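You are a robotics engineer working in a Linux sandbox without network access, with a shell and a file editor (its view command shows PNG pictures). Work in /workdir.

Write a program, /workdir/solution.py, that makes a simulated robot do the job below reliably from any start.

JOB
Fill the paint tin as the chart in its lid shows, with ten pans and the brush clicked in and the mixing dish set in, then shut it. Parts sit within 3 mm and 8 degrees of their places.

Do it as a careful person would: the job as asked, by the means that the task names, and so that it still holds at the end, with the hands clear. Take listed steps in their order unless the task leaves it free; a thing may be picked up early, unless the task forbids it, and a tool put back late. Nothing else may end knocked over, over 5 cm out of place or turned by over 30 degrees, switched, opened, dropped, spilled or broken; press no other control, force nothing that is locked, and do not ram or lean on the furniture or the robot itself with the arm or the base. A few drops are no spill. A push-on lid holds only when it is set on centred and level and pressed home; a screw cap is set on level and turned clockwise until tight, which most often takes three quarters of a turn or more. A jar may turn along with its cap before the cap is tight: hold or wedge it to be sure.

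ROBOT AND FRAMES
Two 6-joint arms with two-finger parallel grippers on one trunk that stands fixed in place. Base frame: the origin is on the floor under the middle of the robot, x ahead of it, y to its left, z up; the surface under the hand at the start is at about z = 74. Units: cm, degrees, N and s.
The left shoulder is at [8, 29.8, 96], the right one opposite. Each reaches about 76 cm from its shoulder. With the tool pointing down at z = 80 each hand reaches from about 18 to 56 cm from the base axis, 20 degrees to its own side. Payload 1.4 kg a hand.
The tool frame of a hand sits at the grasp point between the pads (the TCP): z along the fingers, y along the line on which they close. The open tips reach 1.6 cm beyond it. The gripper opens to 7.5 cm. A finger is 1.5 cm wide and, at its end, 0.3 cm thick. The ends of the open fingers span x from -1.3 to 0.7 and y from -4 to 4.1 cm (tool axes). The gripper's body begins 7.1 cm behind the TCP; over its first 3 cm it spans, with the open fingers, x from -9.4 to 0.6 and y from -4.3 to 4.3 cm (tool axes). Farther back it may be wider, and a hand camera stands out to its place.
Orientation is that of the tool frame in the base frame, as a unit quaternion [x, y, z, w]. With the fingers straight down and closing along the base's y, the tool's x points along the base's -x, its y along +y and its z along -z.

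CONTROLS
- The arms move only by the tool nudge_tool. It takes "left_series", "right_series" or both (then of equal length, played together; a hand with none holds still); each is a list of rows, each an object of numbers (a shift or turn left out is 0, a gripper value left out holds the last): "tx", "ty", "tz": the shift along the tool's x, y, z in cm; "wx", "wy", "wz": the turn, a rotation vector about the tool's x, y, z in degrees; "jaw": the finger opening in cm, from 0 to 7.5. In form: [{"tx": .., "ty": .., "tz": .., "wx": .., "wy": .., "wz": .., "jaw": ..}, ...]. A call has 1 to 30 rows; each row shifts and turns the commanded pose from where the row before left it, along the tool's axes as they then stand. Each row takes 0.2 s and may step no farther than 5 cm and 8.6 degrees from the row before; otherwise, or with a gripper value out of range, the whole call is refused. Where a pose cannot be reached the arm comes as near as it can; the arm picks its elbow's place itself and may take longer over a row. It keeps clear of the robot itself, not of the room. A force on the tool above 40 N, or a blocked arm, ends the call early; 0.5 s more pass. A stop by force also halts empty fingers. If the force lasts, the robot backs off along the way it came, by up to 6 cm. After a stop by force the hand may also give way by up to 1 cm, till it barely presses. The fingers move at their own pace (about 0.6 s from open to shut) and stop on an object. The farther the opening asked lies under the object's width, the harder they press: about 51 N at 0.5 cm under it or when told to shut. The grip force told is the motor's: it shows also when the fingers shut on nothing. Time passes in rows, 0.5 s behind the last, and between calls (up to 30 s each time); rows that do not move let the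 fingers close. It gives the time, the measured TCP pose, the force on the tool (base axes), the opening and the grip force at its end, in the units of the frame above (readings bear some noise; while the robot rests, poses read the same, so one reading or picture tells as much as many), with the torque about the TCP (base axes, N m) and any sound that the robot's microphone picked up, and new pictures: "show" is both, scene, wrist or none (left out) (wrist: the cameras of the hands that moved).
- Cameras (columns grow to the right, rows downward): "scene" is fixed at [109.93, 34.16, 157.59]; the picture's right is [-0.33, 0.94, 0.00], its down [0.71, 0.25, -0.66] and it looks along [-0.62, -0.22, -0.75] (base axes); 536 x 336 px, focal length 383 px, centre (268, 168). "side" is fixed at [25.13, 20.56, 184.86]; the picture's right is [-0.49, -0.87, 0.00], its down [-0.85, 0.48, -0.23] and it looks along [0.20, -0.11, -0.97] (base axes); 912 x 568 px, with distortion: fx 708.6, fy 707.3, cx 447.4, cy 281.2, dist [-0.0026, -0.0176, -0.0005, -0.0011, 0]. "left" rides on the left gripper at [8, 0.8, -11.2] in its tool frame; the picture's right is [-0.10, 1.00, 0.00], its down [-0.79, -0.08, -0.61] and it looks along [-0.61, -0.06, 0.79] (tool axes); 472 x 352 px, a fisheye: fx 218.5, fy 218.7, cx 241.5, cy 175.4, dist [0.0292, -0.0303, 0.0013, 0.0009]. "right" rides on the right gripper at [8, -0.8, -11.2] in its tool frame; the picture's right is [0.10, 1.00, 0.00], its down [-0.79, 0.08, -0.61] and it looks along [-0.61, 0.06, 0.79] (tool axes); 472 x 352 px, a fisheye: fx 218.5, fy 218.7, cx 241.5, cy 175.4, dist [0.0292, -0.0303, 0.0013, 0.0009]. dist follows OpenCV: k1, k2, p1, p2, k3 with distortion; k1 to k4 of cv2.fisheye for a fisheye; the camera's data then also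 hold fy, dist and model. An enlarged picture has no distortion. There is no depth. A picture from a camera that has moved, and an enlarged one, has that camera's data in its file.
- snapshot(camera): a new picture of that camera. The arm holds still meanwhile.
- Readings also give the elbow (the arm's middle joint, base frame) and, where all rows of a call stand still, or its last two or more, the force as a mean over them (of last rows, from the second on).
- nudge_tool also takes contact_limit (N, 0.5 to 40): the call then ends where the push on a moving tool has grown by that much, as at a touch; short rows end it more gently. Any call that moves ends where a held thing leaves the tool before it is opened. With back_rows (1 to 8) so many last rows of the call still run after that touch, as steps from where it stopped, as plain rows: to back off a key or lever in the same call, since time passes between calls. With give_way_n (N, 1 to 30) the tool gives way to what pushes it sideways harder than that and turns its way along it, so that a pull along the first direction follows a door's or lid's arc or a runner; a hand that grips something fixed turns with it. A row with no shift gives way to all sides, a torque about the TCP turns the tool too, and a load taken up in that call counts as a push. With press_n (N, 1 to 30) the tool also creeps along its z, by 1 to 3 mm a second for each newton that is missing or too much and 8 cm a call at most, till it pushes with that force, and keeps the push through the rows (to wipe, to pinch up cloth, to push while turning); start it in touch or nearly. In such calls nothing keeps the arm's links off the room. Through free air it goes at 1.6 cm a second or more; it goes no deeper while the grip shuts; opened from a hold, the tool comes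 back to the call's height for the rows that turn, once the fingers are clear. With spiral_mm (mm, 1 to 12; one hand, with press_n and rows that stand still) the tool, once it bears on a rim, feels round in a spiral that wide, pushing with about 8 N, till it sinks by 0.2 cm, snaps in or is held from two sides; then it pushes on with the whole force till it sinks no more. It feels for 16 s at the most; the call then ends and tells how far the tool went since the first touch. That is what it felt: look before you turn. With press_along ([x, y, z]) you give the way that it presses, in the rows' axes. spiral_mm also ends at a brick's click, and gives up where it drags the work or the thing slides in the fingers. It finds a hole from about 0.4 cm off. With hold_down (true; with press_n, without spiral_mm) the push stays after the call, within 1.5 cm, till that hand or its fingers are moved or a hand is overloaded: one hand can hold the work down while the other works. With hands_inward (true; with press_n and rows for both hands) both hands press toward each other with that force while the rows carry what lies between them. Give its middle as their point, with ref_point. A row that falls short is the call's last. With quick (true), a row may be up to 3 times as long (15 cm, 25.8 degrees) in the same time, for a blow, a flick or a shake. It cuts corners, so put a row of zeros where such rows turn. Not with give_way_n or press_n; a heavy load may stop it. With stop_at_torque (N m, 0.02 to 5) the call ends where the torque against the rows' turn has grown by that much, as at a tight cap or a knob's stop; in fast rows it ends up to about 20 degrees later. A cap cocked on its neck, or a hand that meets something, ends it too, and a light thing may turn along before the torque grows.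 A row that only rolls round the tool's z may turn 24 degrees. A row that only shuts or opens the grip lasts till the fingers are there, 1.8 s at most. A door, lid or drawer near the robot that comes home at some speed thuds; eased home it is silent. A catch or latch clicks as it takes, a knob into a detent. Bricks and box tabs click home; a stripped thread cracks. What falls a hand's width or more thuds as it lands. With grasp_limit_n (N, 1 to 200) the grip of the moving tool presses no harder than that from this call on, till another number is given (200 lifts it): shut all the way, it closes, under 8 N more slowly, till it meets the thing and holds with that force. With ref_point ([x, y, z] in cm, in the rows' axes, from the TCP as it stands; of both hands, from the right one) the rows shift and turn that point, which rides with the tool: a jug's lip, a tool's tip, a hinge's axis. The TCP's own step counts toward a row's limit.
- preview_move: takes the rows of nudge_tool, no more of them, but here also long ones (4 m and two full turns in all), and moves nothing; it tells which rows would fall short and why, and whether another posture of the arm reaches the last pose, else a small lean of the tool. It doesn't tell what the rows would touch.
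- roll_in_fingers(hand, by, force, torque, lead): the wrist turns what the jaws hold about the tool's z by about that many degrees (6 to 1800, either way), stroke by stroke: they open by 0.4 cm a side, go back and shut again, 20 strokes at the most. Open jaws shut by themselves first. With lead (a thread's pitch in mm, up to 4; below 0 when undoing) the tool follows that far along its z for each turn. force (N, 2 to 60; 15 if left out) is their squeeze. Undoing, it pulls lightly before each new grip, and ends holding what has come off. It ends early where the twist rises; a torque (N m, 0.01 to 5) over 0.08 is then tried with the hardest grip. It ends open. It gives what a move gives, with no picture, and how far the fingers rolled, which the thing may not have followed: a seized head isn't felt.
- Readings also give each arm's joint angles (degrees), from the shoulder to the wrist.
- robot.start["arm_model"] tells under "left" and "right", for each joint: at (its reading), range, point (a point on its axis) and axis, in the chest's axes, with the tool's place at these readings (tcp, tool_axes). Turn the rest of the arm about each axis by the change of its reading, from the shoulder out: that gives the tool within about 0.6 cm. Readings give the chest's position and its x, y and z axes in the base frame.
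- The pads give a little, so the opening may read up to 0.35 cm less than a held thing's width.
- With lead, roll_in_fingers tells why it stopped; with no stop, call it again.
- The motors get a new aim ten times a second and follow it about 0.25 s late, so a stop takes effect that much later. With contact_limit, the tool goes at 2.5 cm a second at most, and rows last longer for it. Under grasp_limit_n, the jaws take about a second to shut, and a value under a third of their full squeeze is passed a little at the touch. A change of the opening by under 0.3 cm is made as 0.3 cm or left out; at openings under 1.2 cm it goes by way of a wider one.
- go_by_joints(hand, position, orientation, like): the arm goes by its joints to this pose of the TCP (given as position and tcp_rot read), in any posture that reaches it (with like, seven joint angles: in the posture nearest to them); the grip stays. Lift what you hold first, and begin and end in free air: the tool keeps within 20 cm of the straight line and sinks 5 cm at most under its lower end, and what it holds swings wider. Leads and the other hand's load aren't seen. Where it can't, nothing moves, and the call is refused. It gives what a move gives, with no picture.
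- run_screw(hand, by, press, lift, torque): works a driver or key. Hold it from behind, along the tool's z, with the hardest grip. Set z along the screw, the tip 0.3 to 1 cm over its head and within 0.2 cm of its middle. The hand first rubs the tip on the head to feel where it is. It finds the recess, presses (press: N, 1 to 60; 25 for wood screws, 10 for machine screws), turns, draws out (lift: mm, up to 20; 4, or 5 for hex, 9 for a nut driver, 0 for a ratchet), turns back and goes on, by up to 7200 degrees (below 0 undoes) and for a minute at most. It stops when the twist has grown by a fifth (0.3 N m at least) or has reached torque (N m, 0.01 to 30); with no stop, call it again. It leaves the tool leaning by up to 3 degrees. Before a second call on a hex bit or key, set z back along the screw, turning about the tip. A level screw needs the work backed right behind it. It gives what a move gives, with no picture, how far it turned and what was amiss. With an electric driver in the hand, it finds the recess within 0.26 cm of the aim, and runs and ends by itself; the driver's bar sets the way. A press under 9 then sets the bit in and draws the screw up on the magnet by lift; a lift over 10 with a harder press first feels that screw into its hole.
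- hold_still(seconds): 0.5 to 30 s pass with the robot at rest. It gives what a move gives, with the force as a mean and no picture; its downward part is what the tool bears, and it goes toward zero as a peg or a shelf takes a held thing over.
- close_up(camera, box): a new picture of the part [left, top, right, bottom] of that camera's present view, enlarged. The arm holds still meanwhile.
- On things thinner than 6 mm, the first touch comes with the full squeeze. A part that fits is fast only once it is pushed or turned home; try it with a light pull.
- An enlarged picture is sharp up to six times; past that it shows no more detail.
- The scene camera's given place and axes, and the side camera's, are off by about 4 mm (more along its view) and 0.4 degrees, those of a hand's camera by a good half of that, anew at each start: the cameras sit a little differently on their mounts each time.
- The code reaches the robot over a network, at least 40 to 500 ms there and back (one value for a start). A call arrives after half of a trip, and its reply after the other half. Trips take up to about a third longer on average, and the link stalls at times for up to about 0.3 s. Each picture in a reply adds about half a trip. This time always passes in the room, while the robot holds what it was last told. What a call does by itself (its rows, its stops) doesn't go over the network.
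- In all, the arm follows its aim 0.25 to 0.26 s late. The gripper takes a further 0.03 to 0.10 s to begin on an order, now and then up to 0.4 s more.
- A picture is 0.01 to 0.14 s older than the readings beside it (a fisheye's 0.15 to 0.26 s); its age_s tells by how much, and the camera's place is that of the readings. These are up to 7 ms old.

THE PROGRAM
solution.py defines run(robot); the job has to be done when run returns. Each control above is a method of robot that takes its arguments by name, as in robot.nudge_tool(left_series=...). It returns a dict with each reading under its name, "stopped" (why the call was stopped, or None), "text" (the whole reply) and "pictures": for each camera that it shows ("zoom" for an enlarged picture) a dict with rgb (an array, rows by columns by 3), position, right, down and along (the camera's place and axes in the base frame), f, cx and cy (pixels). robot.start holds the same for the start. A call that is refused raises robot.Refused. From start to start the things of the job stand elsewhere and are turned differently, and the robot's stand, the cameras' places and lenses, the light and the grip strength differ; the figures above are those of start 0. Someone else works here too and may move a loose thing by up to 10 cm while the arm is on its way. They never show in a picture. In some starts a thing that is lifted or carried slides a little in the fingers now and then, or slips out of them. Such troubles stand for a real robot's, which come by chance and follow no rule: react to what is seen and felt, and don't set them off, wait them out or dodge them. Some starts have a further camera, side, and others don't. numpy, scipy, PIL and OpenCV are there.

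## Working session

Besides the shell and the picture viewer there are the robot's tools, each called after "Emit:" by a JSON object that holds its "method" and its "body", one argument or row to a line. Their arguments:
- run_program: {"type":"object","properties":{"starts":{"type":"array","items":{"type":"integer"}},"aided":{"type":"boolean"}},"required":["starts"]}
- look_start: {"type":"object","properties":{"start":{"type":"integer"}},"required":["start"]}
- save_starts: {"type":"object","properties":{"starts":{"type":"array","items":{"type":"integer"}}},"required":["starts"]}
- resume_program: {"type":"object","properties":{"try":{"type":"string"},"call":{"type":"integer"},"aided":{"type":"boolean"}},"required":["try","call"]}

Start 0 reads:
clock: 0.0
left_position: [28.69, 27.27, 99.42]
left_tcp_rot: [0.003, 1.0, 0.001, 0.0]
left_contact_force: [0.2, 1.1, -1.1]
left_moment: [0.0, 0.0, -0.02]
left_grip_width: 7.5
left_gripper_force: 0.1
left_joint angles: [5.9, 0.1, 0.0, 101.3, 78.6, 90.1, 5.6]
left_elbow: [7.99, 29.81, 122.39]
right_position: [30.63, -37.82, 95.66]
right_tcp_rot: [0.004, 1.0, -0.003, -0.01]
right_contact_force: [1.0, -0.4, -0.6]
right_moment: [0.0, 0.01, -0.01]
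right_grip_width: 7.5
right_gripper_force: 0.1
right_joint angles: [-14.9, 7.4, 0.0, 102.2, 71.4, 90.6, -14.3]
right_elbow: [11.2, -31.39, 122.21]
chest position: [0.02, 0.0, 95.98]
chest axes: [[1.0, 0.0004, 0.0], [-0.0004, 1.0, 0.0], [0.0, 0.0, 1.0]]
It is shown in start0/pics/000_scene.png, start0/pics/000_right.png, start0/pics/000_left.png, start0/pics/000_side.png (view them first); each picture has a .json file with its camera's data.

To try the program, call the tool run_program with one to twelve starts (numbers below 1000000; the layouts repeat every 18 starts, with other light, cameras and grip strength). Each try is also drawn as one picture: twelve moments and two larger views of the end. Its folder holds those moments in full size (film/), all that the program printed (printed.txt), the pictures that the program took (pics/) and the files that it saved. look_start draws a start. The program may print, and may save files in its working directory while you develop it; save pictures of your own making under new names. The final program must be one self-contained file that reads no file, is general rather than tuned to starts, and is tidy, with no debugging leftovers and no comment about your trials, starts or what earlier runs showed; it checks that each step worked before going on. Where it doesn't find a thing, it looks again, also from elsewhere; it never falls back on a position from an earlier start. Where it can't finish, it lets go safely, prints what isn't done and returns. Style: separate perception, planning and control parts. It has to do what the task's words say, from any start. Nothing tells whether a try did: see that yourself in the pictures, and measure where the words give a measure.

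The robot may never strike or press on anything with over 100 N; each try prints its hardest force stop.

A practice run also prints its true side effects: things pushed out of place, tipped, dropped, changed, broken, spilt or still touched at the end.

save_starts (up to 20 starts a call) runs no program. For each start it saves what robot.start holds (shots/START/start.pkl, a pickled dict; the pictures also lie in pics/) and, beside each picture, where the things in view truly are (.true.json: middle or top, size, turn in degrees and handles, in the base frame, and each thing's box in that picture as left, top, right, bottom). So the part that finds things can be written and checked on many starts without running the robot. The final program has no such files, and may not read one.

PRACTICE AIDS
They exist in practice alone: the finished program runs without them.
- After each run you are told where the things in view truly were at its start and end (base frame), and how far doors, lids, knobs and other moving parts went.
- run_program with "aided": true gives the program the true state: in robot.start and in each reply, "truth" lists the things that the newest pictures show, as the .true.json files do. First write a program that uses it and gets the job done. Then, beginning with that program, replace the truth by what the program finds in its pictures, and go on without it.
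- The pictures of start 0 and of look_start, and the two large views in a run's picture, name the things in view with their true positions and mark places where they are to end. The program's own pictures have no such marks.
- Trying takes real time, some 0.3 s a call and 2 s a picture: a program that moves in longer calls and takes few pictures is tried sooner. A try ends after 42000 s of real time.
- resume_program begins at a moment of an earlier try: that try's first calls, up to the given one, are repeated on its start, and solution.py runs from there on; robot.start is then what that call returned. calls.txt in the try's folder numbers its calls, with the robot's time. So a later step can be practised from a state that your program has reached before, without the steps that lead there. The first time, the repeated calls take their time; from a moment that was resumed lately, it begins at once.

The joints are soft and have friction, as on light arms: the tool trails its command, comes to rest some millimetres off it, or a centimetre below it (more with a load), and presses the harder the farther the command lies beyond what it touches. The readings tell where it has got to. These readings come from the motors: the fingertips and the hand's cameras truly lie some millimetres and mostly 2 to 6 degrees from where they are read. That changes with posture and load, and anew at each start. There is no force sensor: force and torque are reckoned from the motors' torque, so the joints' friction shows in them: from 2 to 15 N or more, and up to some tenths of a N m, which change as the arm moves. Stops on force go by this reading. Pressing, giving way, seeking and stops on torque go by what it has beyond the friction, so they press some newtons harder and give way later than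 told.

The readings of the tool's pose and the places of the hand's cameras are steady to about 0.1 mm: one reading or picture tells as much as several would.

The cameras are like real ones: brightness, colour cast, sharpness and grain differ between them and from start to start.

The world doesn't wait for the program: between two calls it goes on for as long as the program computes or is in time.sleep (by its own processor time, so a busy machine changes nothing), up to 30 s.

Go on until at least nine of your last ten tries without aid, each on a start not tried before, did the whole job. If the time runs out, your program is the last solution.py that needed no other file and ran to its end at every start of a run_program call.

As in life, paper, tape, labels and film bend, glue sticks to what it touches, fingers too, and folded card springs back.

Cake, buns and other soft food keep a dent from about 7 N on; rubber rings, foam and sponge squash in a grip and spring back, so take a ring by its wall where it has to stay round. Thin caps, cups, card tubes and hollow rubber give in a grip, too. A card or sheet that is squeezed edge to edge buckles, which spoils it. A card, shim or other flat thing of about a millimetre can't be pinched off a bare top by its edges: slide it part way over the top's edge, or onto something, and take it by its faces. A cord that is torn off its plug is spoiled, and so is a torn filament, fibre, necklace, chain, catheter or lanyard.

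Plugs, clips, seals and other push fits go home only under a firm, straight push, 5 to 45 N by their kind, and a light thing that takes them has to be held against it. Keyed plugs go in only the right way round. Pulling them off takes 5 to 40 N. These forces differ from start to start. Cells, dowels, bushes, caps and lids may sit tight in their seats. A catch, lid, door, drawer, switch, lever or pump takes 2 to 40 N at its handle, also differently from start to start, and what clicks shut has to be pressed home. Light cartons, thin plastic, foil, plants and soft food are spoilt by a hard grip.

```bash
cd /workdir && ls -laR . | head -60 && nproc && free -g && python3 -c "import numpy, scipy, cv2, PIL; print(numpy.__version__, scipy.__version__, cv2.__version__, PIL.__version__)"; python3 --version; pip list 2>/dev/null
```

```text
.:
total 16
drwxr-xr-x  4 agent agent 4096 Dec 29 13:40 .
drwxr-xr-x 22 root  root  4096 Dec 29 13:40 ..
drwxr-xr-x  2 agent agent 4096 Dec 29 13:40 pics
drwxr-xr-x  3 agent agent 4096 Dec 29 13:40 start0

./pics:
total 8
drwxr-xr-x 2 agent agent 4096 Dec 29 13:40 .
drwxr-xr-x 4 agent agent 4096 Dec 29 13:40 ..

./start0:
total 12
drwxr-xr-x 3 agent agent 4096 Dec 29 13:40 .
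drwxr-xr-x 4 agent agent 4096 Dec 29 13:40 ..
drwxr-xr-x 2 agent agent 4096 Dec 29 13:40 pics

./start0/pics:
total 1696
drwxr-xr-x 2 agent agent   4096 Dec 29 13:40 .
drwxr-xr-x 3 agent agent   4096 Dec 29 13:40 ..
-rw-r--r-- 1 agent agent    273 Jan  1  1970 000_left.json
-rw-r--r-- 1 agent agent 257251 Jan  1  1970 000_left.png
-rw-r--r-- 1 agent agent    272 Jan  1  1970 000_right.json
-rw-r--r-- 1 agent agent 266349 Jan  1  1970 000_right.png
-rw-r--r-- 1 agent agent    196 Jan  1  1970 000_scene.json
-rw-r--r-- 1 agent agent 360063 Jan  1  1970 000_scene.png
-rw-r--r-- 1 agent agent    278 Jan  1  1970 000_side.json
-rw-r--r-- 1 agent agent 821856 Jan  1  1970 000_side.png
2
               total        used        free      shared  buff/cache   available
Mem:               3           0           3           0           0           3
Swap:              0           0           0
2.3.5 1.16.1 4.12.0 12.3.0
Python 3.13.15
```

View /workdir/start0/pics/000_scene.png

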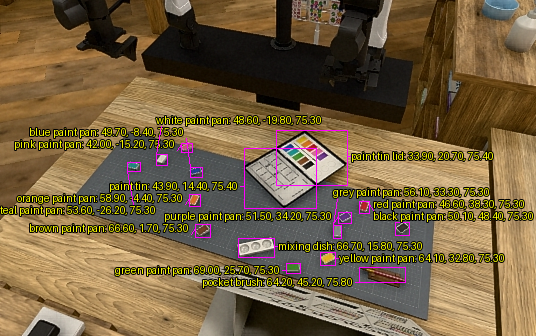

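View /workdir/start0/pics/000_side.png

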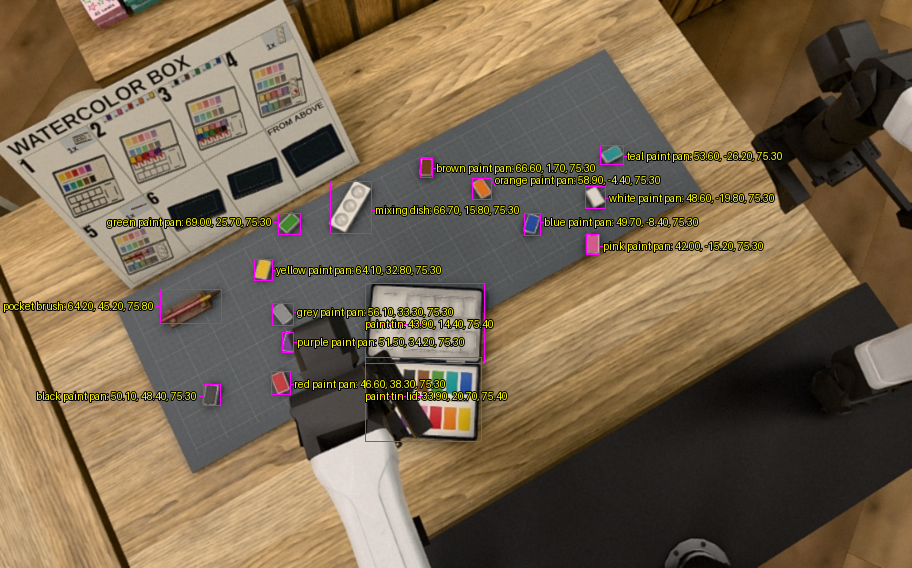

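View /workdir/start0/pics/000_left.png

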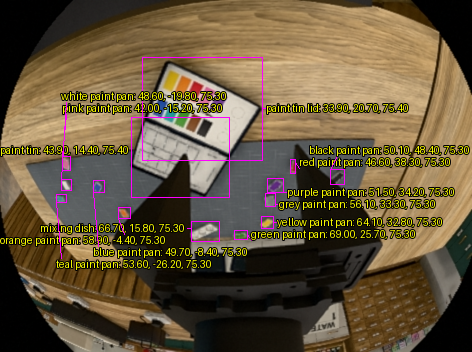

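View /workdir/start0/pics/000_right.png

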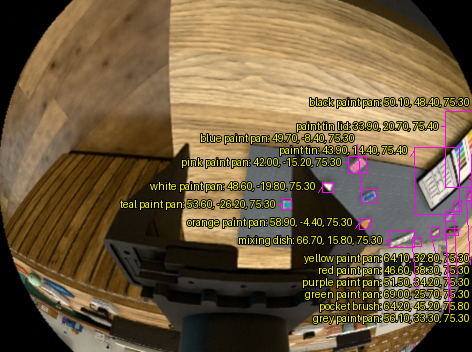

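Emit:
{"method": "save_starts", "body": {
  "starts": [0,1,2,3,4,5,6,7,8,9,10,11,12,13,14,15,16,17]
}}

```text
shots/0: start.pkl, pics/000_scene.true.json, pics/000_right.true.json, pics/000_left.true.json, pics/000_side.true.json
shots/1: start.pkl, pics/000_scene.true.json, pics/000_right.true.json, pics/000_left.true.json, pics/000_side.true.json
shots/2: start.pkl, pics/000_scene.true.json, pics/000_right.true.json, pics/000_left.true.json, pics/000_side.true.json
shots/3: start.pkl, pics/000_scene.true.json, pics/000_right.true.json, pics/000_left.true.json, pics/000_side.true.json
shots/4: start.pkl, pics/000_scene.true.json, pics/000_right.true.json, pics/000_left.true.json, pics/000_side.true.json
shots/5: start.pkl, pics/000_scene.true.json, pics/000_right.true.json, pics/000_left.true.json, pics/000_side.true.json
shots/6: start.pkl, pics/000_scene.true.json, pics/000_right.true.json, pics/000_left.true.json, pics/000_side.true.json
shots/7: start.pkl, pics/000_scene.true.json, pics/000_right.true.json, pics/000_left.true.json, pics/000_side.true.json
shots/8: start.pkl, pics/000_scene.true.json, pics/000_right.true.json, pics/000_left.true.json, pics/000_side.true.json
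shots/9: start.pkl, pics/000_scene.true.json, pics/000_right.true.json, pics/000_left.true.json, pics/000_side.true.json
shots/10: start.pkl, pics/000_scene.true.json, pics/000_right.true.json, pics/000_left.true.json, pics/000_side.true.json
shots/11: start.pkl, pics/000_scene.true.json, pics/000_right.true.json, pics/000_left.true.json, pics/000_side.true.json
shots/12: start.pkl, pics/000_scene.true.json, pics/000_right.true.json, pics/000_left.true.json, pics/000_side.true.json
shots/13: start.pkl, pics/000_scene.true.json, pics/000_right.true.json, pics/000_left.true.json, pics/000_side.true.json
shots/14: start.pkl, pics/000_scene.true.json, pics/000_right.true.json, pics/000_left.true.json, pics/000_side.true.json
shots/15: start.pkl, pics/000_scene.true.json, pics/000_right.true.json, pics/000_left.true.json, pics/000_side.true.json
shots/16: start.pkl, pics/000_scene.true.json, pics/000_right.true.json, pics/000_left.true.json, pics/000_side.true.json
shots/17: start.pkl, pics/000_scene.true.json, pics/000_right.true.json, pics/000_left.true.json, pics/000_side.true.json
```

```bash
cd /workdir && for f in start0/pics/*.json; do echo $f; cat $f; echo; done; ls -R shots | head -40
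```

```text
start0/pics/000_left.json
{"position": [20.79, 28.06, 110.55], "right": [0.1028, 0.9947, 0.0019], "down": [0.7867, -0.0825, 0.6118], "along": [0.6088, -0.0613, -0.7909], "f": 218.5, "cx": 241.5, "cy": 175.4, "fy": 218.7, "dist": [0.0292, -0.0303, 0.0013, 0.0009], "model": "fisheye", "age_s": 0.164}
start0/pics/000_right.json
{"position": [22.99, -38.44, 107.13], "right": [-0.088, 0.9961, -0.0048], "down": [0.799, 0.0734, 0.5968], "along": [0.5948, 0.0486, -0.8024], "f": 218.5, "cx": 241.5, "cy": 175.4, "fy": 218.7, "dist": [0.0292, -0.0303, 0.0013, 0.0009], "model": "fisheye", "age_s": 0.241}
start0/pics/000_scene.json
{"position": [109.93, 34.16, 157.59], "right": [-0.3297, 0.9441, 0.0], "down": [0.7101, 0.2479, -0.659], "along": [-0.6222, -0.2172, -0.7521], "f": 382.7, "cx": 268.0, "cy": 168.0, "age_s": 0.034}
start0/pics/000_side.json
{"position": [25.13, 20.56, 184.86], "right": [-0.4909, -0.8712, 0.0], "down": [-0.8481, 0.4779, -0.2289], "along": [0.1995, -0.1124, -0.9734], "f": 708.6, "cx": 447.4, "cy": 281.2, "fy": 707.3, "dist": [-0.0026, -0.0176, -0.0005, -0.0011, 0], "model": "radial", "age_s": 0.041}
shots:
0
1
10
11
12
13
14
15
16
17
2
3
4
5
6
7
8
9

shots/0:
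pics
start.pkl

shots/0/pics:
000_left.json
000_left.png
000_left.true.json
000_right.json
000_right.png
000_right.true.json
000_scene.json
000_scene.png
000_scene.true.json
000_side.json
000_side.png
000_side.true.json

shots/1:
pics
```

```bash
cd /workdir && cat shots/0/pics/000_side.true.json; echo; python3 -c "
import pickle
s=pickle.load(open('shots/0/start.pkl','rb'))
for k,v in s.items():
    if k=='pictures':
        for c,p in v.items(): print(c,{a:(b if a!='rgb' else b.shape) for a,b in p.items()})
    else: print(k,':',v)
"
```

```text
{"time_s": 0.0, "things": [{"name": "paint tin", "centre": [43.9, 14.4, 75.4], "size": [17.8, 11.8, 1.3], "yaw": 58.0, "tilt": 0, "foot_top_z": [74.8, 76.1], "box": [365, 283, 484, 363]}, {"name": "mixing dish", "centre": [66.7, 15.8, 75.3], "size": [3.0, 8.4, 1.1], "yaw": 33.0, "tilt": 0, "foot_top_z": [74.8, 75.9], "box": [330, 181, 371, 233]}, {"name": "yellow paint pan", "centre": [64.1, 32.8, 75.3], "size": [1.9, 3.0, 1.0], "yaw": -132.0, "tilt": 0, "foot_top_z": [74.8, 75.8], "box": [254, 259, 272, 280]}, {"name": "orange paint pan", "centre": [58.9, -4.4, 75.3], "size": [1.9, 3.0, 1.0], "yaw": -87.0, "tilt": 0, "foot_top_z": [74.8, 75.8], "box": [472, 178, 491, 199]}, {"name": "red paint pan", "centre": [46.6, 38.3, 75.3], "size": [1.9, 3.0, 1.0], "yaw": 85.0, "tilt": 0, "foot_top_z": [74.8, 75.8], "box": [271, 371, 290, 394]}, {"name": "pink paint pan", "centre": [42.0, -15.2, 75.3], "size": [1.9, 3.0, 1.0], "yaw": -122.0, "tilt": 0, "foot_top_z": [74.8, 75.8], "box": [586, 234, 599, 254]}, {"name": "purple paint pan", "centre": [51.5, 34.2, 75.3], "size": [1.9, 3.0, 1.0], "yaw": 50.0, "tilt": 0, "foot_top_z": [74.8, 75.8], "box": [282, 332, 293, 352]}, {"name": "blue paint pan", "centre": [49.7, -8.4, 75.3], "size":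 [1.9, 3.0, 1.0], "yaw": 43.0, "tilt": 0, "foot_top_z": [74.8, 75.8], "box": [524, 213, 540, 235]}, {"name": "teal paint pan", "centre": [53.6, -26.2, 75.3], "size": [1.9, 3.0, 1.0], "yaw": 0.0, "tilt": 0, "foot_top_z": [74.8, 75.8], "box": [600, 145, 623, 164]}, {"name": "green paint pan", "centre": [69.0, 25.7, 75.3], "size": [1.9, 3.0, 1.0], "yaw": -161.0, "tilt": 0, "foot_top_z": [74.8, 75.8], "box": [278, 213, 300, 234]}, {"name": "brown paint pan", "centre": [66.6, 1.7, 75.3], "size": [1.9, 3.0, 1.0], "yaw": -122.0, "tilt": 0, "foot_top_z": [74.8, 75.8], "box": [420, 158, 432, 177]}, {"name": "black paint pan", "centre": [50.1, 48.4, 75.3], "size": [1.9, 3.0, 1.0], "yaw": 55.0, "tilt": 0, "foot_top_z": [74.8, 75.8], "box": [203, 384, 220, 405]}, {"name": "pocket brush", "centre": [64.2, 45.2, 75.8], "size": [10.4, 0.9, 0.9], "yaw": -90.0, "tilt": 0, "foot_top_z": [75.4, 76.3], "box": [160, 289, 221, 323]}, {"name": "paint tin lid", "centre": [33.9, 20.7, 75.4], "moves": "turns", "axis": [-0.53, -0.85, 0.0], "pivot": [38.9, 17.6, 76.1], "now": 180.0, "shut_open": [0.0, 180.0], "box": [365, 357, 481, 441]}, {"name": "white paint pan", "centre": [48.6, -19.8, 75.3], "size": [1.9, 3.0, 1.0], "yaw": -91.0, "tilt": 0, "foot_top_z": [74.8, 75.8], "box": [585, 186, 605, 208]}, {"name": "grey paint pan", "centre": [56.1, 33.3, 75.3], "size": [1.9, 3.0, 1.0], "yaw": -80.0, "tilt": 0, "foot_top_z": [74.8, 75.8], "box": [272, 303, 293, 325]}]}
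stopped : None
text : clock: 0.0
left_position: [28.69, 27.27, 99.42]
left_tcp_rot: [0.003, 1.0, 0.001, 0.0]
left_contact_force: [0.2, 1.1, -1.1]
left_moment: [0.0, 0.0, -0.02]
left_grip_width: 7.5
left_gripper_force: 0.1
left_joint angles: [5.9, 0.1, 0.0, 101.3, 78.6, 90.1, 5.6]
left_elbow: [7.99, 29.81, 122.39]
right_position: [30.63, -37.82, 95.66]
right_tcp_rot: [0.004, 1.0, -0.003, -0.01]
right_contact_force: [1.0, -0.4, -0.6]
right_moment: [0.0, 0.01, -0.01]
right_grip_width: 7.5
right_gripper_force: 0.1
right_joint angles: [-14.9, 7.4, 0.0, 102.2, 71.4, 90.6, -14.3]
right_elbow: [11.2, -31.39, 122.21]
chest position: [0.02, 0.0, 95.98]
chest axes: [[1.0, 0.0004, 0.0], [-0.0004, 1.0, 0.0], [0.0, 0.0, 1.0]]
clock : 0.0
left_position : [28.69, 27.27, 99.42]
left_tcp_rot : [0.003, 1.0, 0.001, 0.0]
left_contact_force : [0.2, 1.1, -1.1]
left_moment : [0.0, 0.0, -0.02]
left_grip_width : 7.5
left_gripper_force : 0.1
left_joint angles : [5.9, 0.1, 0.0, 101.3, 78.6, 90.1, 5.6]
left_elbow : [7.99, 29.81, 122.39]
right_position : [30.63, -37.82, 95.66]
right_tcp_rot : [0.004, 1.0, -0.003, -0.01]
right_contact_force : [1.0, -0.4, -0.6]
right_moment : [0.0, 0.01, -0.01]
right_grip_width : 7.5
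right_gripper_force : 0.1
right_joint angles : [-14.9, 7.4, 0.0, 102.2, 71.4, 90.6, -14.3]
right_elbow : [11.2, -31.39, 122.21]
chest position : [0.02, 0.0, 95.98]
chest axes : [[1.0, 0.0004, 0.0], [-0.0004, 1.0, 0.0], [0.0, 0.0, 1.0]]
scene {'position': array([109.93,  34.16, 157.59]), 'right': array([-0.3297,  0.9441,  0.    ]), 'down': array([ 0.7101,  0.2479, -0.659 ]), 'along': array([-0.6222, -0.2172, -0.7521]), 'f': 382.7, 'cx': 268.0, 'cy': 168.0, 'age_s': 0.034, 'rgb': (336, 536, 3)}
right {'position': array([ 22.99, -38.44, 107.13]), 'right': array([-0.088 ,  0.9961, -0.0048]), 'down': array([0.799 , 0.0734, 0.5968]), 'along': array([ 0.5948,  0.0486, -0.8024]), 'f': 218.5, 'cx': 241.5, 'cy': 175.4, 'fy': 218.7, 'dist': array([ 0.0292, -0.0303,  0.0013,  0.0009]), 'model': 'fisheye', 'age_s': 0.241, 'rgb': (352, 472, 3)}
left {'position': array([ 20.79,  28.06, 110.55]), 'right': array([0.1028, 0.9947, 0.0019]), 'down': array([ 0.7867, -0.0825,  0.6118]), 'along': array([ 0.6088, -0.0613, -0.7909]), 'f': 218.5, 'cx': 241.5, 'cy': 175.4, 'fy': 218.7, 'dist': array([ 0.0292, -0.0303,  0.0013,  0.0009]), 'model': 'fisheye', 'age_s': 0.164, 'rgb': (352, 472, 3)}
side {'position': array([ 25.13,  20.56, 184.86]), 'right': array([-0.4909, -0.8712,  0.    ]), 'down': array([-0.8481,  0.4779, -0.2289]), 'along': array([ 0.1995, -0.1124, -0.9734]), 'f': 708.6, 'cx': 447.4, 'cy': 281.2, 'fy': 707.3, 'dist': array([-0.0026, -0.0176, -0.0005, -0.0011,  0.    ]), 'model': 'radial', 'age_s': 0.041, 'rgb': (568, 912, 3)}
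arm_model : {'left': {'at': [5.89, 0.13, 0.0, 101.29, 78.61, 90.09, 5.59], 'range': [[-148.0, 173.0], [-88.0, 118.0], [0.0, 0.0], [2.0, 175.0], [-88.0, 88.0], [2.0, 178.0], [-118.0, 118.0]], 'point': [[6.0, 30.0, -4.09], [7.99, 29.79, 0.0], [7.99, 29.79, 0.0], [8.05, 29.79, 26.4], [33.12, 27.2, 27.43], [37.04, 26.8, 20.03], [33.11, 27.21, 16.5]], 'axis': [[0.0, 0.0, -1.0], [0.1026, 0.9947, 0.0], [0.0, 0.0, 0.0], [0.1026, 0.9947, 0.0], [0.1026, 0.9947, 0.0], [0.9947, -0.1026, -0.0006], [0.0004, -0.0017, 1.0]], 'slides': [False, False, False, False, False, False, False], 'tcp': [28.71, 27.26, 3.4], 'tool_axes': [[-1.0, 0.0052, 0.0004], [0.0052, 1.0, 0.0017], [-0.0004, 0.0017, -1.0]]}, 'right': {'at': [-14.85, 7.39, 0.0, 102.23, 71.36, 90.65, -14.28], 'range': [[-148.0, 173.0], [-88.0, 118.0], [0.0, 0.0], [2.0, 175.0], [-88.0, 88.0], [2.0, 178.0], [-118.0, 118.0]], 'point': [[6.0, -30.0, -4.09], [7.93, -30.51, 0.0], [7.93, -30.51, 0.0], [11.22, -31.38, 26.18], [35.47, -37.81, 23.61], [39.17, -38.79, 16.14], [35.28, -37.81, 12.68]], 'axis': [[0.0, 0.0, 1.0], [0.2563, 0.9666, 0.0], [0.0, 0.0, 0.0], [0.2563, 0.9666, 0.0], [0.2563, 0.9666, 0.0], [-0.9665, 0.2563, 0.0171], [-0.0194, -0.0065, -0.9998]], 'slides': [False, False, False, False, False, False, False], 'tcp': [30.63, -37.85, -0.33], 'tool_axes': [[-0.9998, 0.0098, 0.0194], [0.0097, 0.9999, -0.0067], [-0.0194, -0.0065, -0.9998]]}}
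```

```bash
cd /workdir && python3 -c "
import pickle, numpy as np
for i in range(18):
    s=pickle.load(open(f'shots/{i}/start.pkl','rb'))
    print(i, s['left_position'], s['right_position'], s['chest position'])
    for c,p in s['pictures'].items(): print('   ',c,p['rgb'].shape,p['position'],p['along'],p['f'],p.get('dist'))
"
```

```text
0 [28.69, 27.27, 99.42] [30.63, -37.82, 95.66] [0.02, 0.0, 95.98]
    scene (336, 536, 3) [109.93  34.16 157.59] [-0.6222 -0.2172 -0.7521] 382.7 None
    right (352, 472, 3) [ 22.99 -38.44 107.13] [ 0.5948  0.0486 -0.8024] 218.5 [ 0.0292 -0.0303  0.0013  0.0009]
    left (352, 472, 3) [ 20.79  28.06 110.55] [ 0.6088 -0.0613 -0.7909] 218.5 [ 0.0292 -0.0303  0.0013  0.0009]
    side (568, 912, 3) [ 25.13  20.56 184.86] [ 0.1995 -0.1124 -0.9734] 708.6 [-0.0026 -0.0176 -0.0005 -0.0011  0.    ]
1 [25.33, 30.23, 102.67] [26.88, 3.56, 96.26] [-0.0, -0.01, 95.99]
    scene (336, 536, 3) [-28.22  73.03 148.01] [ 0.6089 -0.3803 -0.6962] 392.5 None
    right (352, 472, 3) [ 18.96   2.73 107.61] [ 0.608   0.071  -0.7907] 218.5 [ 0.0292 -0.0303  0.0013  0.0009]
    left (352, 472, 3) [ 17.33  31.16 113.8 ] [ 0.6144 -0.0689 -0.786 ] 218.5 [ 0.0292 -0.0303  0.0013  0.0009]
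    side (568, 912, 3) [ 51.67  29.14 178.68] [-0.2064  0.0836 -0.9749] 565.1 [-0.0026 -0.0176 -0.0005 -0.0011  0.    ]
2 [28.91, 27.05, 101.39] [26.52, -6.61, 100.1] [0.0, 0.01, 95.98]
    scene (336, 536, 3) [ 28.4   79.18 148.52] [ 0.2012 -0.6875 -0.6977] 359.6 None
    right (352, 472, 3) [ 18.59  -7.38 111.33] [ 0.6143  0.0605 -0.7867] 218.5 [ 0.0292 -0.0303  0.0013  0.0009]
    left (352, 472, 3) [ 21.    27.81 112.57] [ 0.6093 -0.059  -0.7907] 218.5 [ 0.0292 -0.0303  0.0013  0.0009]
    side (568, 912, 3) [ 68.54 -19.69 177.02] [-0.1574  0.2897 -0.9441] 533.6 [-0.0026 -0.0176 -0.0005 -0.0011  0.    ]
3 [29.28, 36.49, 96.14] [31.01, -36.87, 96.02] [-0.0, -0.0, 96.0]
    scene (336, 536, 3) [ 15.78 -44.21 169.67] [ 0.2718  0.5436 -0.7941] 429.1 None
    right (352, 472, 3) [ 23.19 -37.58 107.5 ] [ 0.5965  0.0466 -0.8013] 218.5 [ 0.0292 -0.0303  0.0013  0.0009]
    left (352, 472, 3) [ 21.29  37.31 107.27] [ 0.6073 -0.0661 -0.7917] 218.5 [ 0.0292 -0.0303  0.0013  0.0009]
    side (568, 912, 3) [  6.11  43.5  215.23] [ 0.278  -0.2363 -0.9311] 779.1 [-0.0026 -0.0176 -0.0005 -0.0011  0.    ]
4 [30.17, 35.87, 100.24] [30.68, -37.74, 95.86] [-0.02, 0.01, 96.03]
    scene (336, 536, 3) [ 12.74 -42.28 166.8 ] [ 0.3461  0.5217 -0.7797] 450.1 None
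    right (352, 472, 3) [ 23.03 -38.56 107.37] [ 0.5924  0.0549 -0.8038] 218.5 [ 0.0292 -0.0303  0.0013  0.0009]
    left (352, 472, 3) [ 22.22  36.63 111.38] [ 0.6098 -0.0612 -0.7903] 218.5 [ 0.0292 -0.0303  0.0013  0.0009]
    side (568, 912, 3) [ 61.58  -7.9  184.59] [-0.1899  0.1699 -0.967 ] 550.1 [-0.0026 -0.0176 -0.0005 -0.0011  0.    ]
5 [33.77, 40.14, 96.19] [31.14, -36.39, 95.55] [0.01, 0.01, 96.01]
    scene (336, 536, 3) [ 75.38 -70.83 187.44] [-0.2024  0.5812 -0.7882] 452.6 None
    right (352, 472, 3) [ 23.29 -37.07 107.04] [ 0.5946  0.048  -0.8026] 218.5 [ 0.0292 -0.0303  0.0013  0.0009]
    left (352, 472, 3) [ 25.82  40.71 107.36] [ 0.6076 -0.0454 -0.7929] 218.5 [ 0.0292 -0.0303  0.0013  0.0009]
    side (568, 912, 3) [ 18.52   5.15 181.01] [ 0.2541 -0.0086 -0.9671] 708.2 [-0.0026 -0.0176 -0.0005 -0.0011  0.    ]
6 [26.16, 29.51, 102.02] [27.02, 1.0, 96.24] [0.0, 0.01, 95.99]
    scene (336, 536, 3) [ 34.8   74.73 153.89] [ 0.1316 -0.6488 -0.7495] 364.9 None
    right (352, 472, 3) [ 1.9160e+01 -2.0000e-02  1.0757e+02] [ 0.607   0.0728 -0.7913] 218.5 [ 0.0292 -0.0303  0.0013  0.0009]
    left (352, 472, 3) [ 18.19  30.46 113.12] [ 0.6116 -0.072  -0.788 ] 218.5 [ 0.0292 -0.0303  0.0013  0.0009]
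    side (568, 912, 3) [ 23.4    3.17 181.61] [ 0.2443  0.0555 -0.9681] 696.1 [-0.0026 -0.0176 -0.0005 -0.0011  0.    ]
7 [32.04, 23.3, 99.56] [26.65, -3.86, 96.23] [-0.01, -0.0, 96.01]
    scene (336, 536, 3) [ 33.07  84.3  137.81] [ 0.1872 -0.7475 -0.6373] 443.6 None
    right (352, 472, 3) [ 18.76  -4.95 107.62] [ 0.5997  0.0773 -0.7965] 218.5 [ 0.0292 -0.0303  0.0013  0.0009]
    left (352, 472, 3) [ 24.04  24.02 110.68] [ 0.6096 -0.0574 -0.7907] 218.5 [ 0.0292 -0.0303  0.0013  0.0009]
    side (568, 912, 3) [ 32.67  22.83 175.4 ] [ 0.1865 -0.0556 -0.9809] 707.7 [-0.0026 -0.0176 -0.0005 -0.0011  0.    ]
8 [35.79, 32.0, 96.18] [30.39, -38.45, 95.67] [-0.01, 0.02, 96.0]
    scene (336, 536, 3) [ 22.72 -46.87 165.76] [ 0.2496  0.5586 -0.791 ] 448.4 None
    right (352, 472, 3) [ 22.6  -39.19 107.09] [ 0.5947  0.0517 -0.8023] 218.5 [ 0.0292 -0.0303  0.0013  0.0009]
    left (352, 472, 3) [ 27.8   32.84 107.36] [ 0.6128 -0.065  -0.7875] 218.5 [ 0.0292 -0.0303  0.0013  0.0009]
    side (568, 912, 3) [ 56.78  38.41 213.34] [-0.1082 -0.2518 -0.9617] 679.0 [-0.0026 -0.0176 -0.0005 -0.0011  0.    ]
9 [30.16, 25.55, 99.21] [30.32, -38.75, 95.72] [-0.0, -0.01, 96.01]
    scene (336, 536, 3) [ 29.96  76.55 146.62] [ 0.2601 -0.6668 -0.6983] 387.0 None
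    right (352, 472, 3) [ 22.64 -39.38 107.2 ] [ 0.5965  0.0535 -0.8008] 218.5 [ 0.0292 -0.0303  0.0013  0.0009]
    left (352, 472, 3) [ 22.25  26.42 110.37] [ 0.6086 -0.0642 -0.791 ] 218.5 [ 0.0292 -0.0303  0.0013  0.0009]
    side (568, 912, 3) [ 19.2  -14.12 177.79] [ 0.2822  0.1825 -0.9418] 564.1 [-0.0026 -0.0176 -0.0005 -0.0011  0.    ]
10 [30.36, 36.86, 103.14] [31.13, -36.3, 95.81] [-0.01, 0.02, 96.0]
    scene (336, 536, 3) [115.8  -24.87 146.57] [-0.7155  0.3285 -0.6166] 412.1 None
    right (352, 472, 3) [ 23.45 -37.02 107.26] [ 0.5961  0.0522 -0.8012] 218.5 [ 0.0292 -0.0303  0.0013  0.0009]
    left (352, 472, 3) [ 22.41  37.57 114.27] [ 0.6119 -0.0569 -0.7889] 218.5 [ 0.0292 -0.0303  0.0013  0.0009]
    side (568, 912, 3) [-49.4  109.25 189.42] [ 0.5562 -0.5597 -0.6143] 779.1 [-0.0026 -0.0176 -0.0005 -0.0011  0.    ]
11 [28.43, 17.71, 99.97] [28.5, -42.67, 95.84] [-0.0, 0.02, 96.01]
    scene (336, 536, 3) [ 20.13 -50.72 166.24] [ 0.2082  0.4788 -0.8529] 313.2 None
    right (352, 472, 3) [ 20.68 -43.44 107.22] [ 0.5993  0.0538 -0.7986] 218.5 [ 0.0292 -0.0303  0.0013  0.0009]
    left (352, 472, 3) [ 20.43  18.43 111.09] [ 0.6115 -0.0582 -0.7891] 218.5 [ 0.0292 -0.0303  0.0013  0.0009]
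    side (568, 912, 3) [ 11.6   36.31 211.98] [ 0.253  -0.2518 -0.9341] 779.1 [-0.0026 -0.0176 -0.0005 -0.0011  0.    ]
12 [31.68, 32.61, 96.24] [31.03, -36.45, 98.07] [-0.01, -0.01, 96.0]
    scene (336, 536, 3) [  7.43 -34.06 169.54] [ 0.4     0.4916 -0.7735] 461.6 None
    right (352, 472, 3) [ 23.3  -37.06 109.57] [ 0.5947  0.0536 -0.8021] 218.5 [ 0.0292 -0.0303  0.0013  0.0009]
    left (352, 472, 3) [ 23.71  33.37 107.34] [ 0.611  -0.0586 -0.7895] 218.5 [ 0.0292 -0.0303  0.0013  0.0009]
    side (568, 912, 3) [ 79.16   2.81 181.99] [-0.3576  0.0668 -0.9315] 709.3 [-0.0026 -0.0176 -0.0005 -0.0011  0.    ]
13 [19.39, 52.49, 100.88] [30.47, -38.13, 95.65] [-0.01, 0.03, 96.01]
    scene (336, 536, 3) [  9.82 -45.3  166.55] [ 0.3146  0.4855 -0.8157] 336.9 None
    right (352, 472, 3) [ 22.85 -38.9  107.16] [ 0.5938  0.0536 -0.8029] 218.5 [ 0.0292 -0.0303  0.0013  0.0009]
    left (352, 472, 3) [ 11.48  53.08 112.06] [ 0.6085 -0.0464 -0.7922] 218.5 [ 0.0292 -0.0303  0.0013  0.0009]
    side (568, 912, 3) [  2.9   -6.46 217.13] [ 0.3486  0.0762 -0.9342] 779.1 [-0.0026 -0.0176 -0.0005 -0.0011  0.    ]
14 [28.21, 27.66, 96.14] [30.63, -38.34, 95.84] [-0.02, 0.01, 96.0]
    scene (336, 536, 3) [  6.   110.67 154.1 ] [ 0.3488 -0.7541 -0.5564] 461.6 None
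    right (352, 472, 3) [ 22.79 -38.92 107.25] [ 0.5984  0.0512 -0.7996] 218.5 [ 0.0292 -0.0303  0.0013  0.0009]
    left (352, 472, 3) [ 20.24  28.44 107.27] [ 0.6112 -0.0592 -0.7892] 218.5 [ 0.0292 -0.0303  0.0013  0.0009]
    side (568, 912, 3) [ 26.55  -7.09 183.07] [ 0.2704  0.2206 -0.9371] 779.1 [-0.0026 -0.0176 -0.0005 -0.0011  0.    ]
15 [20.2, 52.16, 100.43] [30.07, -39.11, 95.45] [0.0, -0.0, 96.0]
    scene (336, 536, 3) [ 32.29  83.92 150.33] [ 0.2127 -0.718  -0.6628] 375.2 None
    right (352, 472, 3) [ 22.3  -39.85 106.97] [ 0.5915  0.0483 -0.8049] 218.5 [ 0.0292 -0.0303  0.0013  0.0009]
    left (352, 472, 3) [ 12.28  52.68 111.64] [ 0.6045 -0.0439 -0.7954] 218.5 [ 0.0292 -0.0303  0.0013  0.0009]
    side (568, 912, 3) [ 18.58 -20.19 182.19] [ 0.227   0.2543 -0.9401] 523.7 [-0.0026 -0.0176 -0.0005 -0.0011  0.    ]
16 [33.29, 30.14, 100.59] [29.7, -40.41, 95.66] [0.01, 0.0, 96.0]
    scene (336, 536, 3) [  9.69 -43.92 167.02] [ 0.269   0.4662 -0.8428] 325.4 None
    right (352, 472, 3) [ 22.05 -41.06 107.15] [ 0.596   0.0496 -0.8014] 218.5 [ 0.0292 -0.0303  0.0013  0.0009]
    left (352, 472, 3) [ 25.35  31.08 111.69] [ 0.6111 -0.0724 -0.7882] 218.5 [ 0.0292 -0.0303  0.0013  0.0009]
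    side (568, 912, 3) [ 66.74 -20.1  180.52] [-0.1294  0.2798 -0.9513] 521.2 [-0.0026 -0.0176 -0.0005 -0.0011  0.    ]
17 [28.85, 27.17, 102.19] [31.03, -36.76, 95.57] [0.03, 0.01, 96.0]
    scene (336, 536, 3) [  2.3  -55.4  196.01] [ 0.2832  0.48   -0.8303] 440.5 None
    right (352, 472, 3) [ 23.21 -37.32 107.03] [ 0.5959  0.0508 -0.8015] 218.5 [ 0.0292 -0.0303  0.0013  0.0009]
    left (352, 472, 3) [ 20.81  27.96 113.28] [ 0.6155 -0.0581 -0.786 ] 218.5 [ 0.0292 -0.0303  0.0013  0.0009]
    side (568, 912, 3) [ 62.64  27.01 219.22] [-0.1467 -0.0769 -0.9862] 724.7 [-0.0026 -0.0176 -0.0005 -0.0011  0.    ]
```

```bash
cd /workdir && mkdir -p v && python3 -c "
import pickle, numpy as np, cv2
for k in range(3):
    ims=[]
    for i in range(6*k,6*k+6):
        s=pickle.load(open(f'shots/{i}/start.pkl','rb'))
        im=s['pictures']['side']['rgb'][:,:,::-1].copy()
        cv2.putText(im,str(i),(10,40),0,1.5,(0,255,255),3)
        ims.append(im)
    m=np.vstack([np.hstack(ims[j:j+2]) for j in (0,2,4)])
    cv2.imwrite(f'v/side{k}.png',m)
ims=[]
for i in range(18):
    s=pickle.load(open(f'shots/{i}/start.pkl','rb'))
    im=s['pictures']['scene']['rgb'][:,:,::-1].copy()
    cv2.putText(im,str(i),(10,40),0,1.5,(0,255,255),3)
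    ims.append(im)
for k in range(2):
    m=np.vstack([np.hstack(ims[9*k+j:9*k+j+3]) for j in (0,3,6)])
    cv2.imwrite(f'v/scene{k}.png',m)
"
```

```text
(no output)
```

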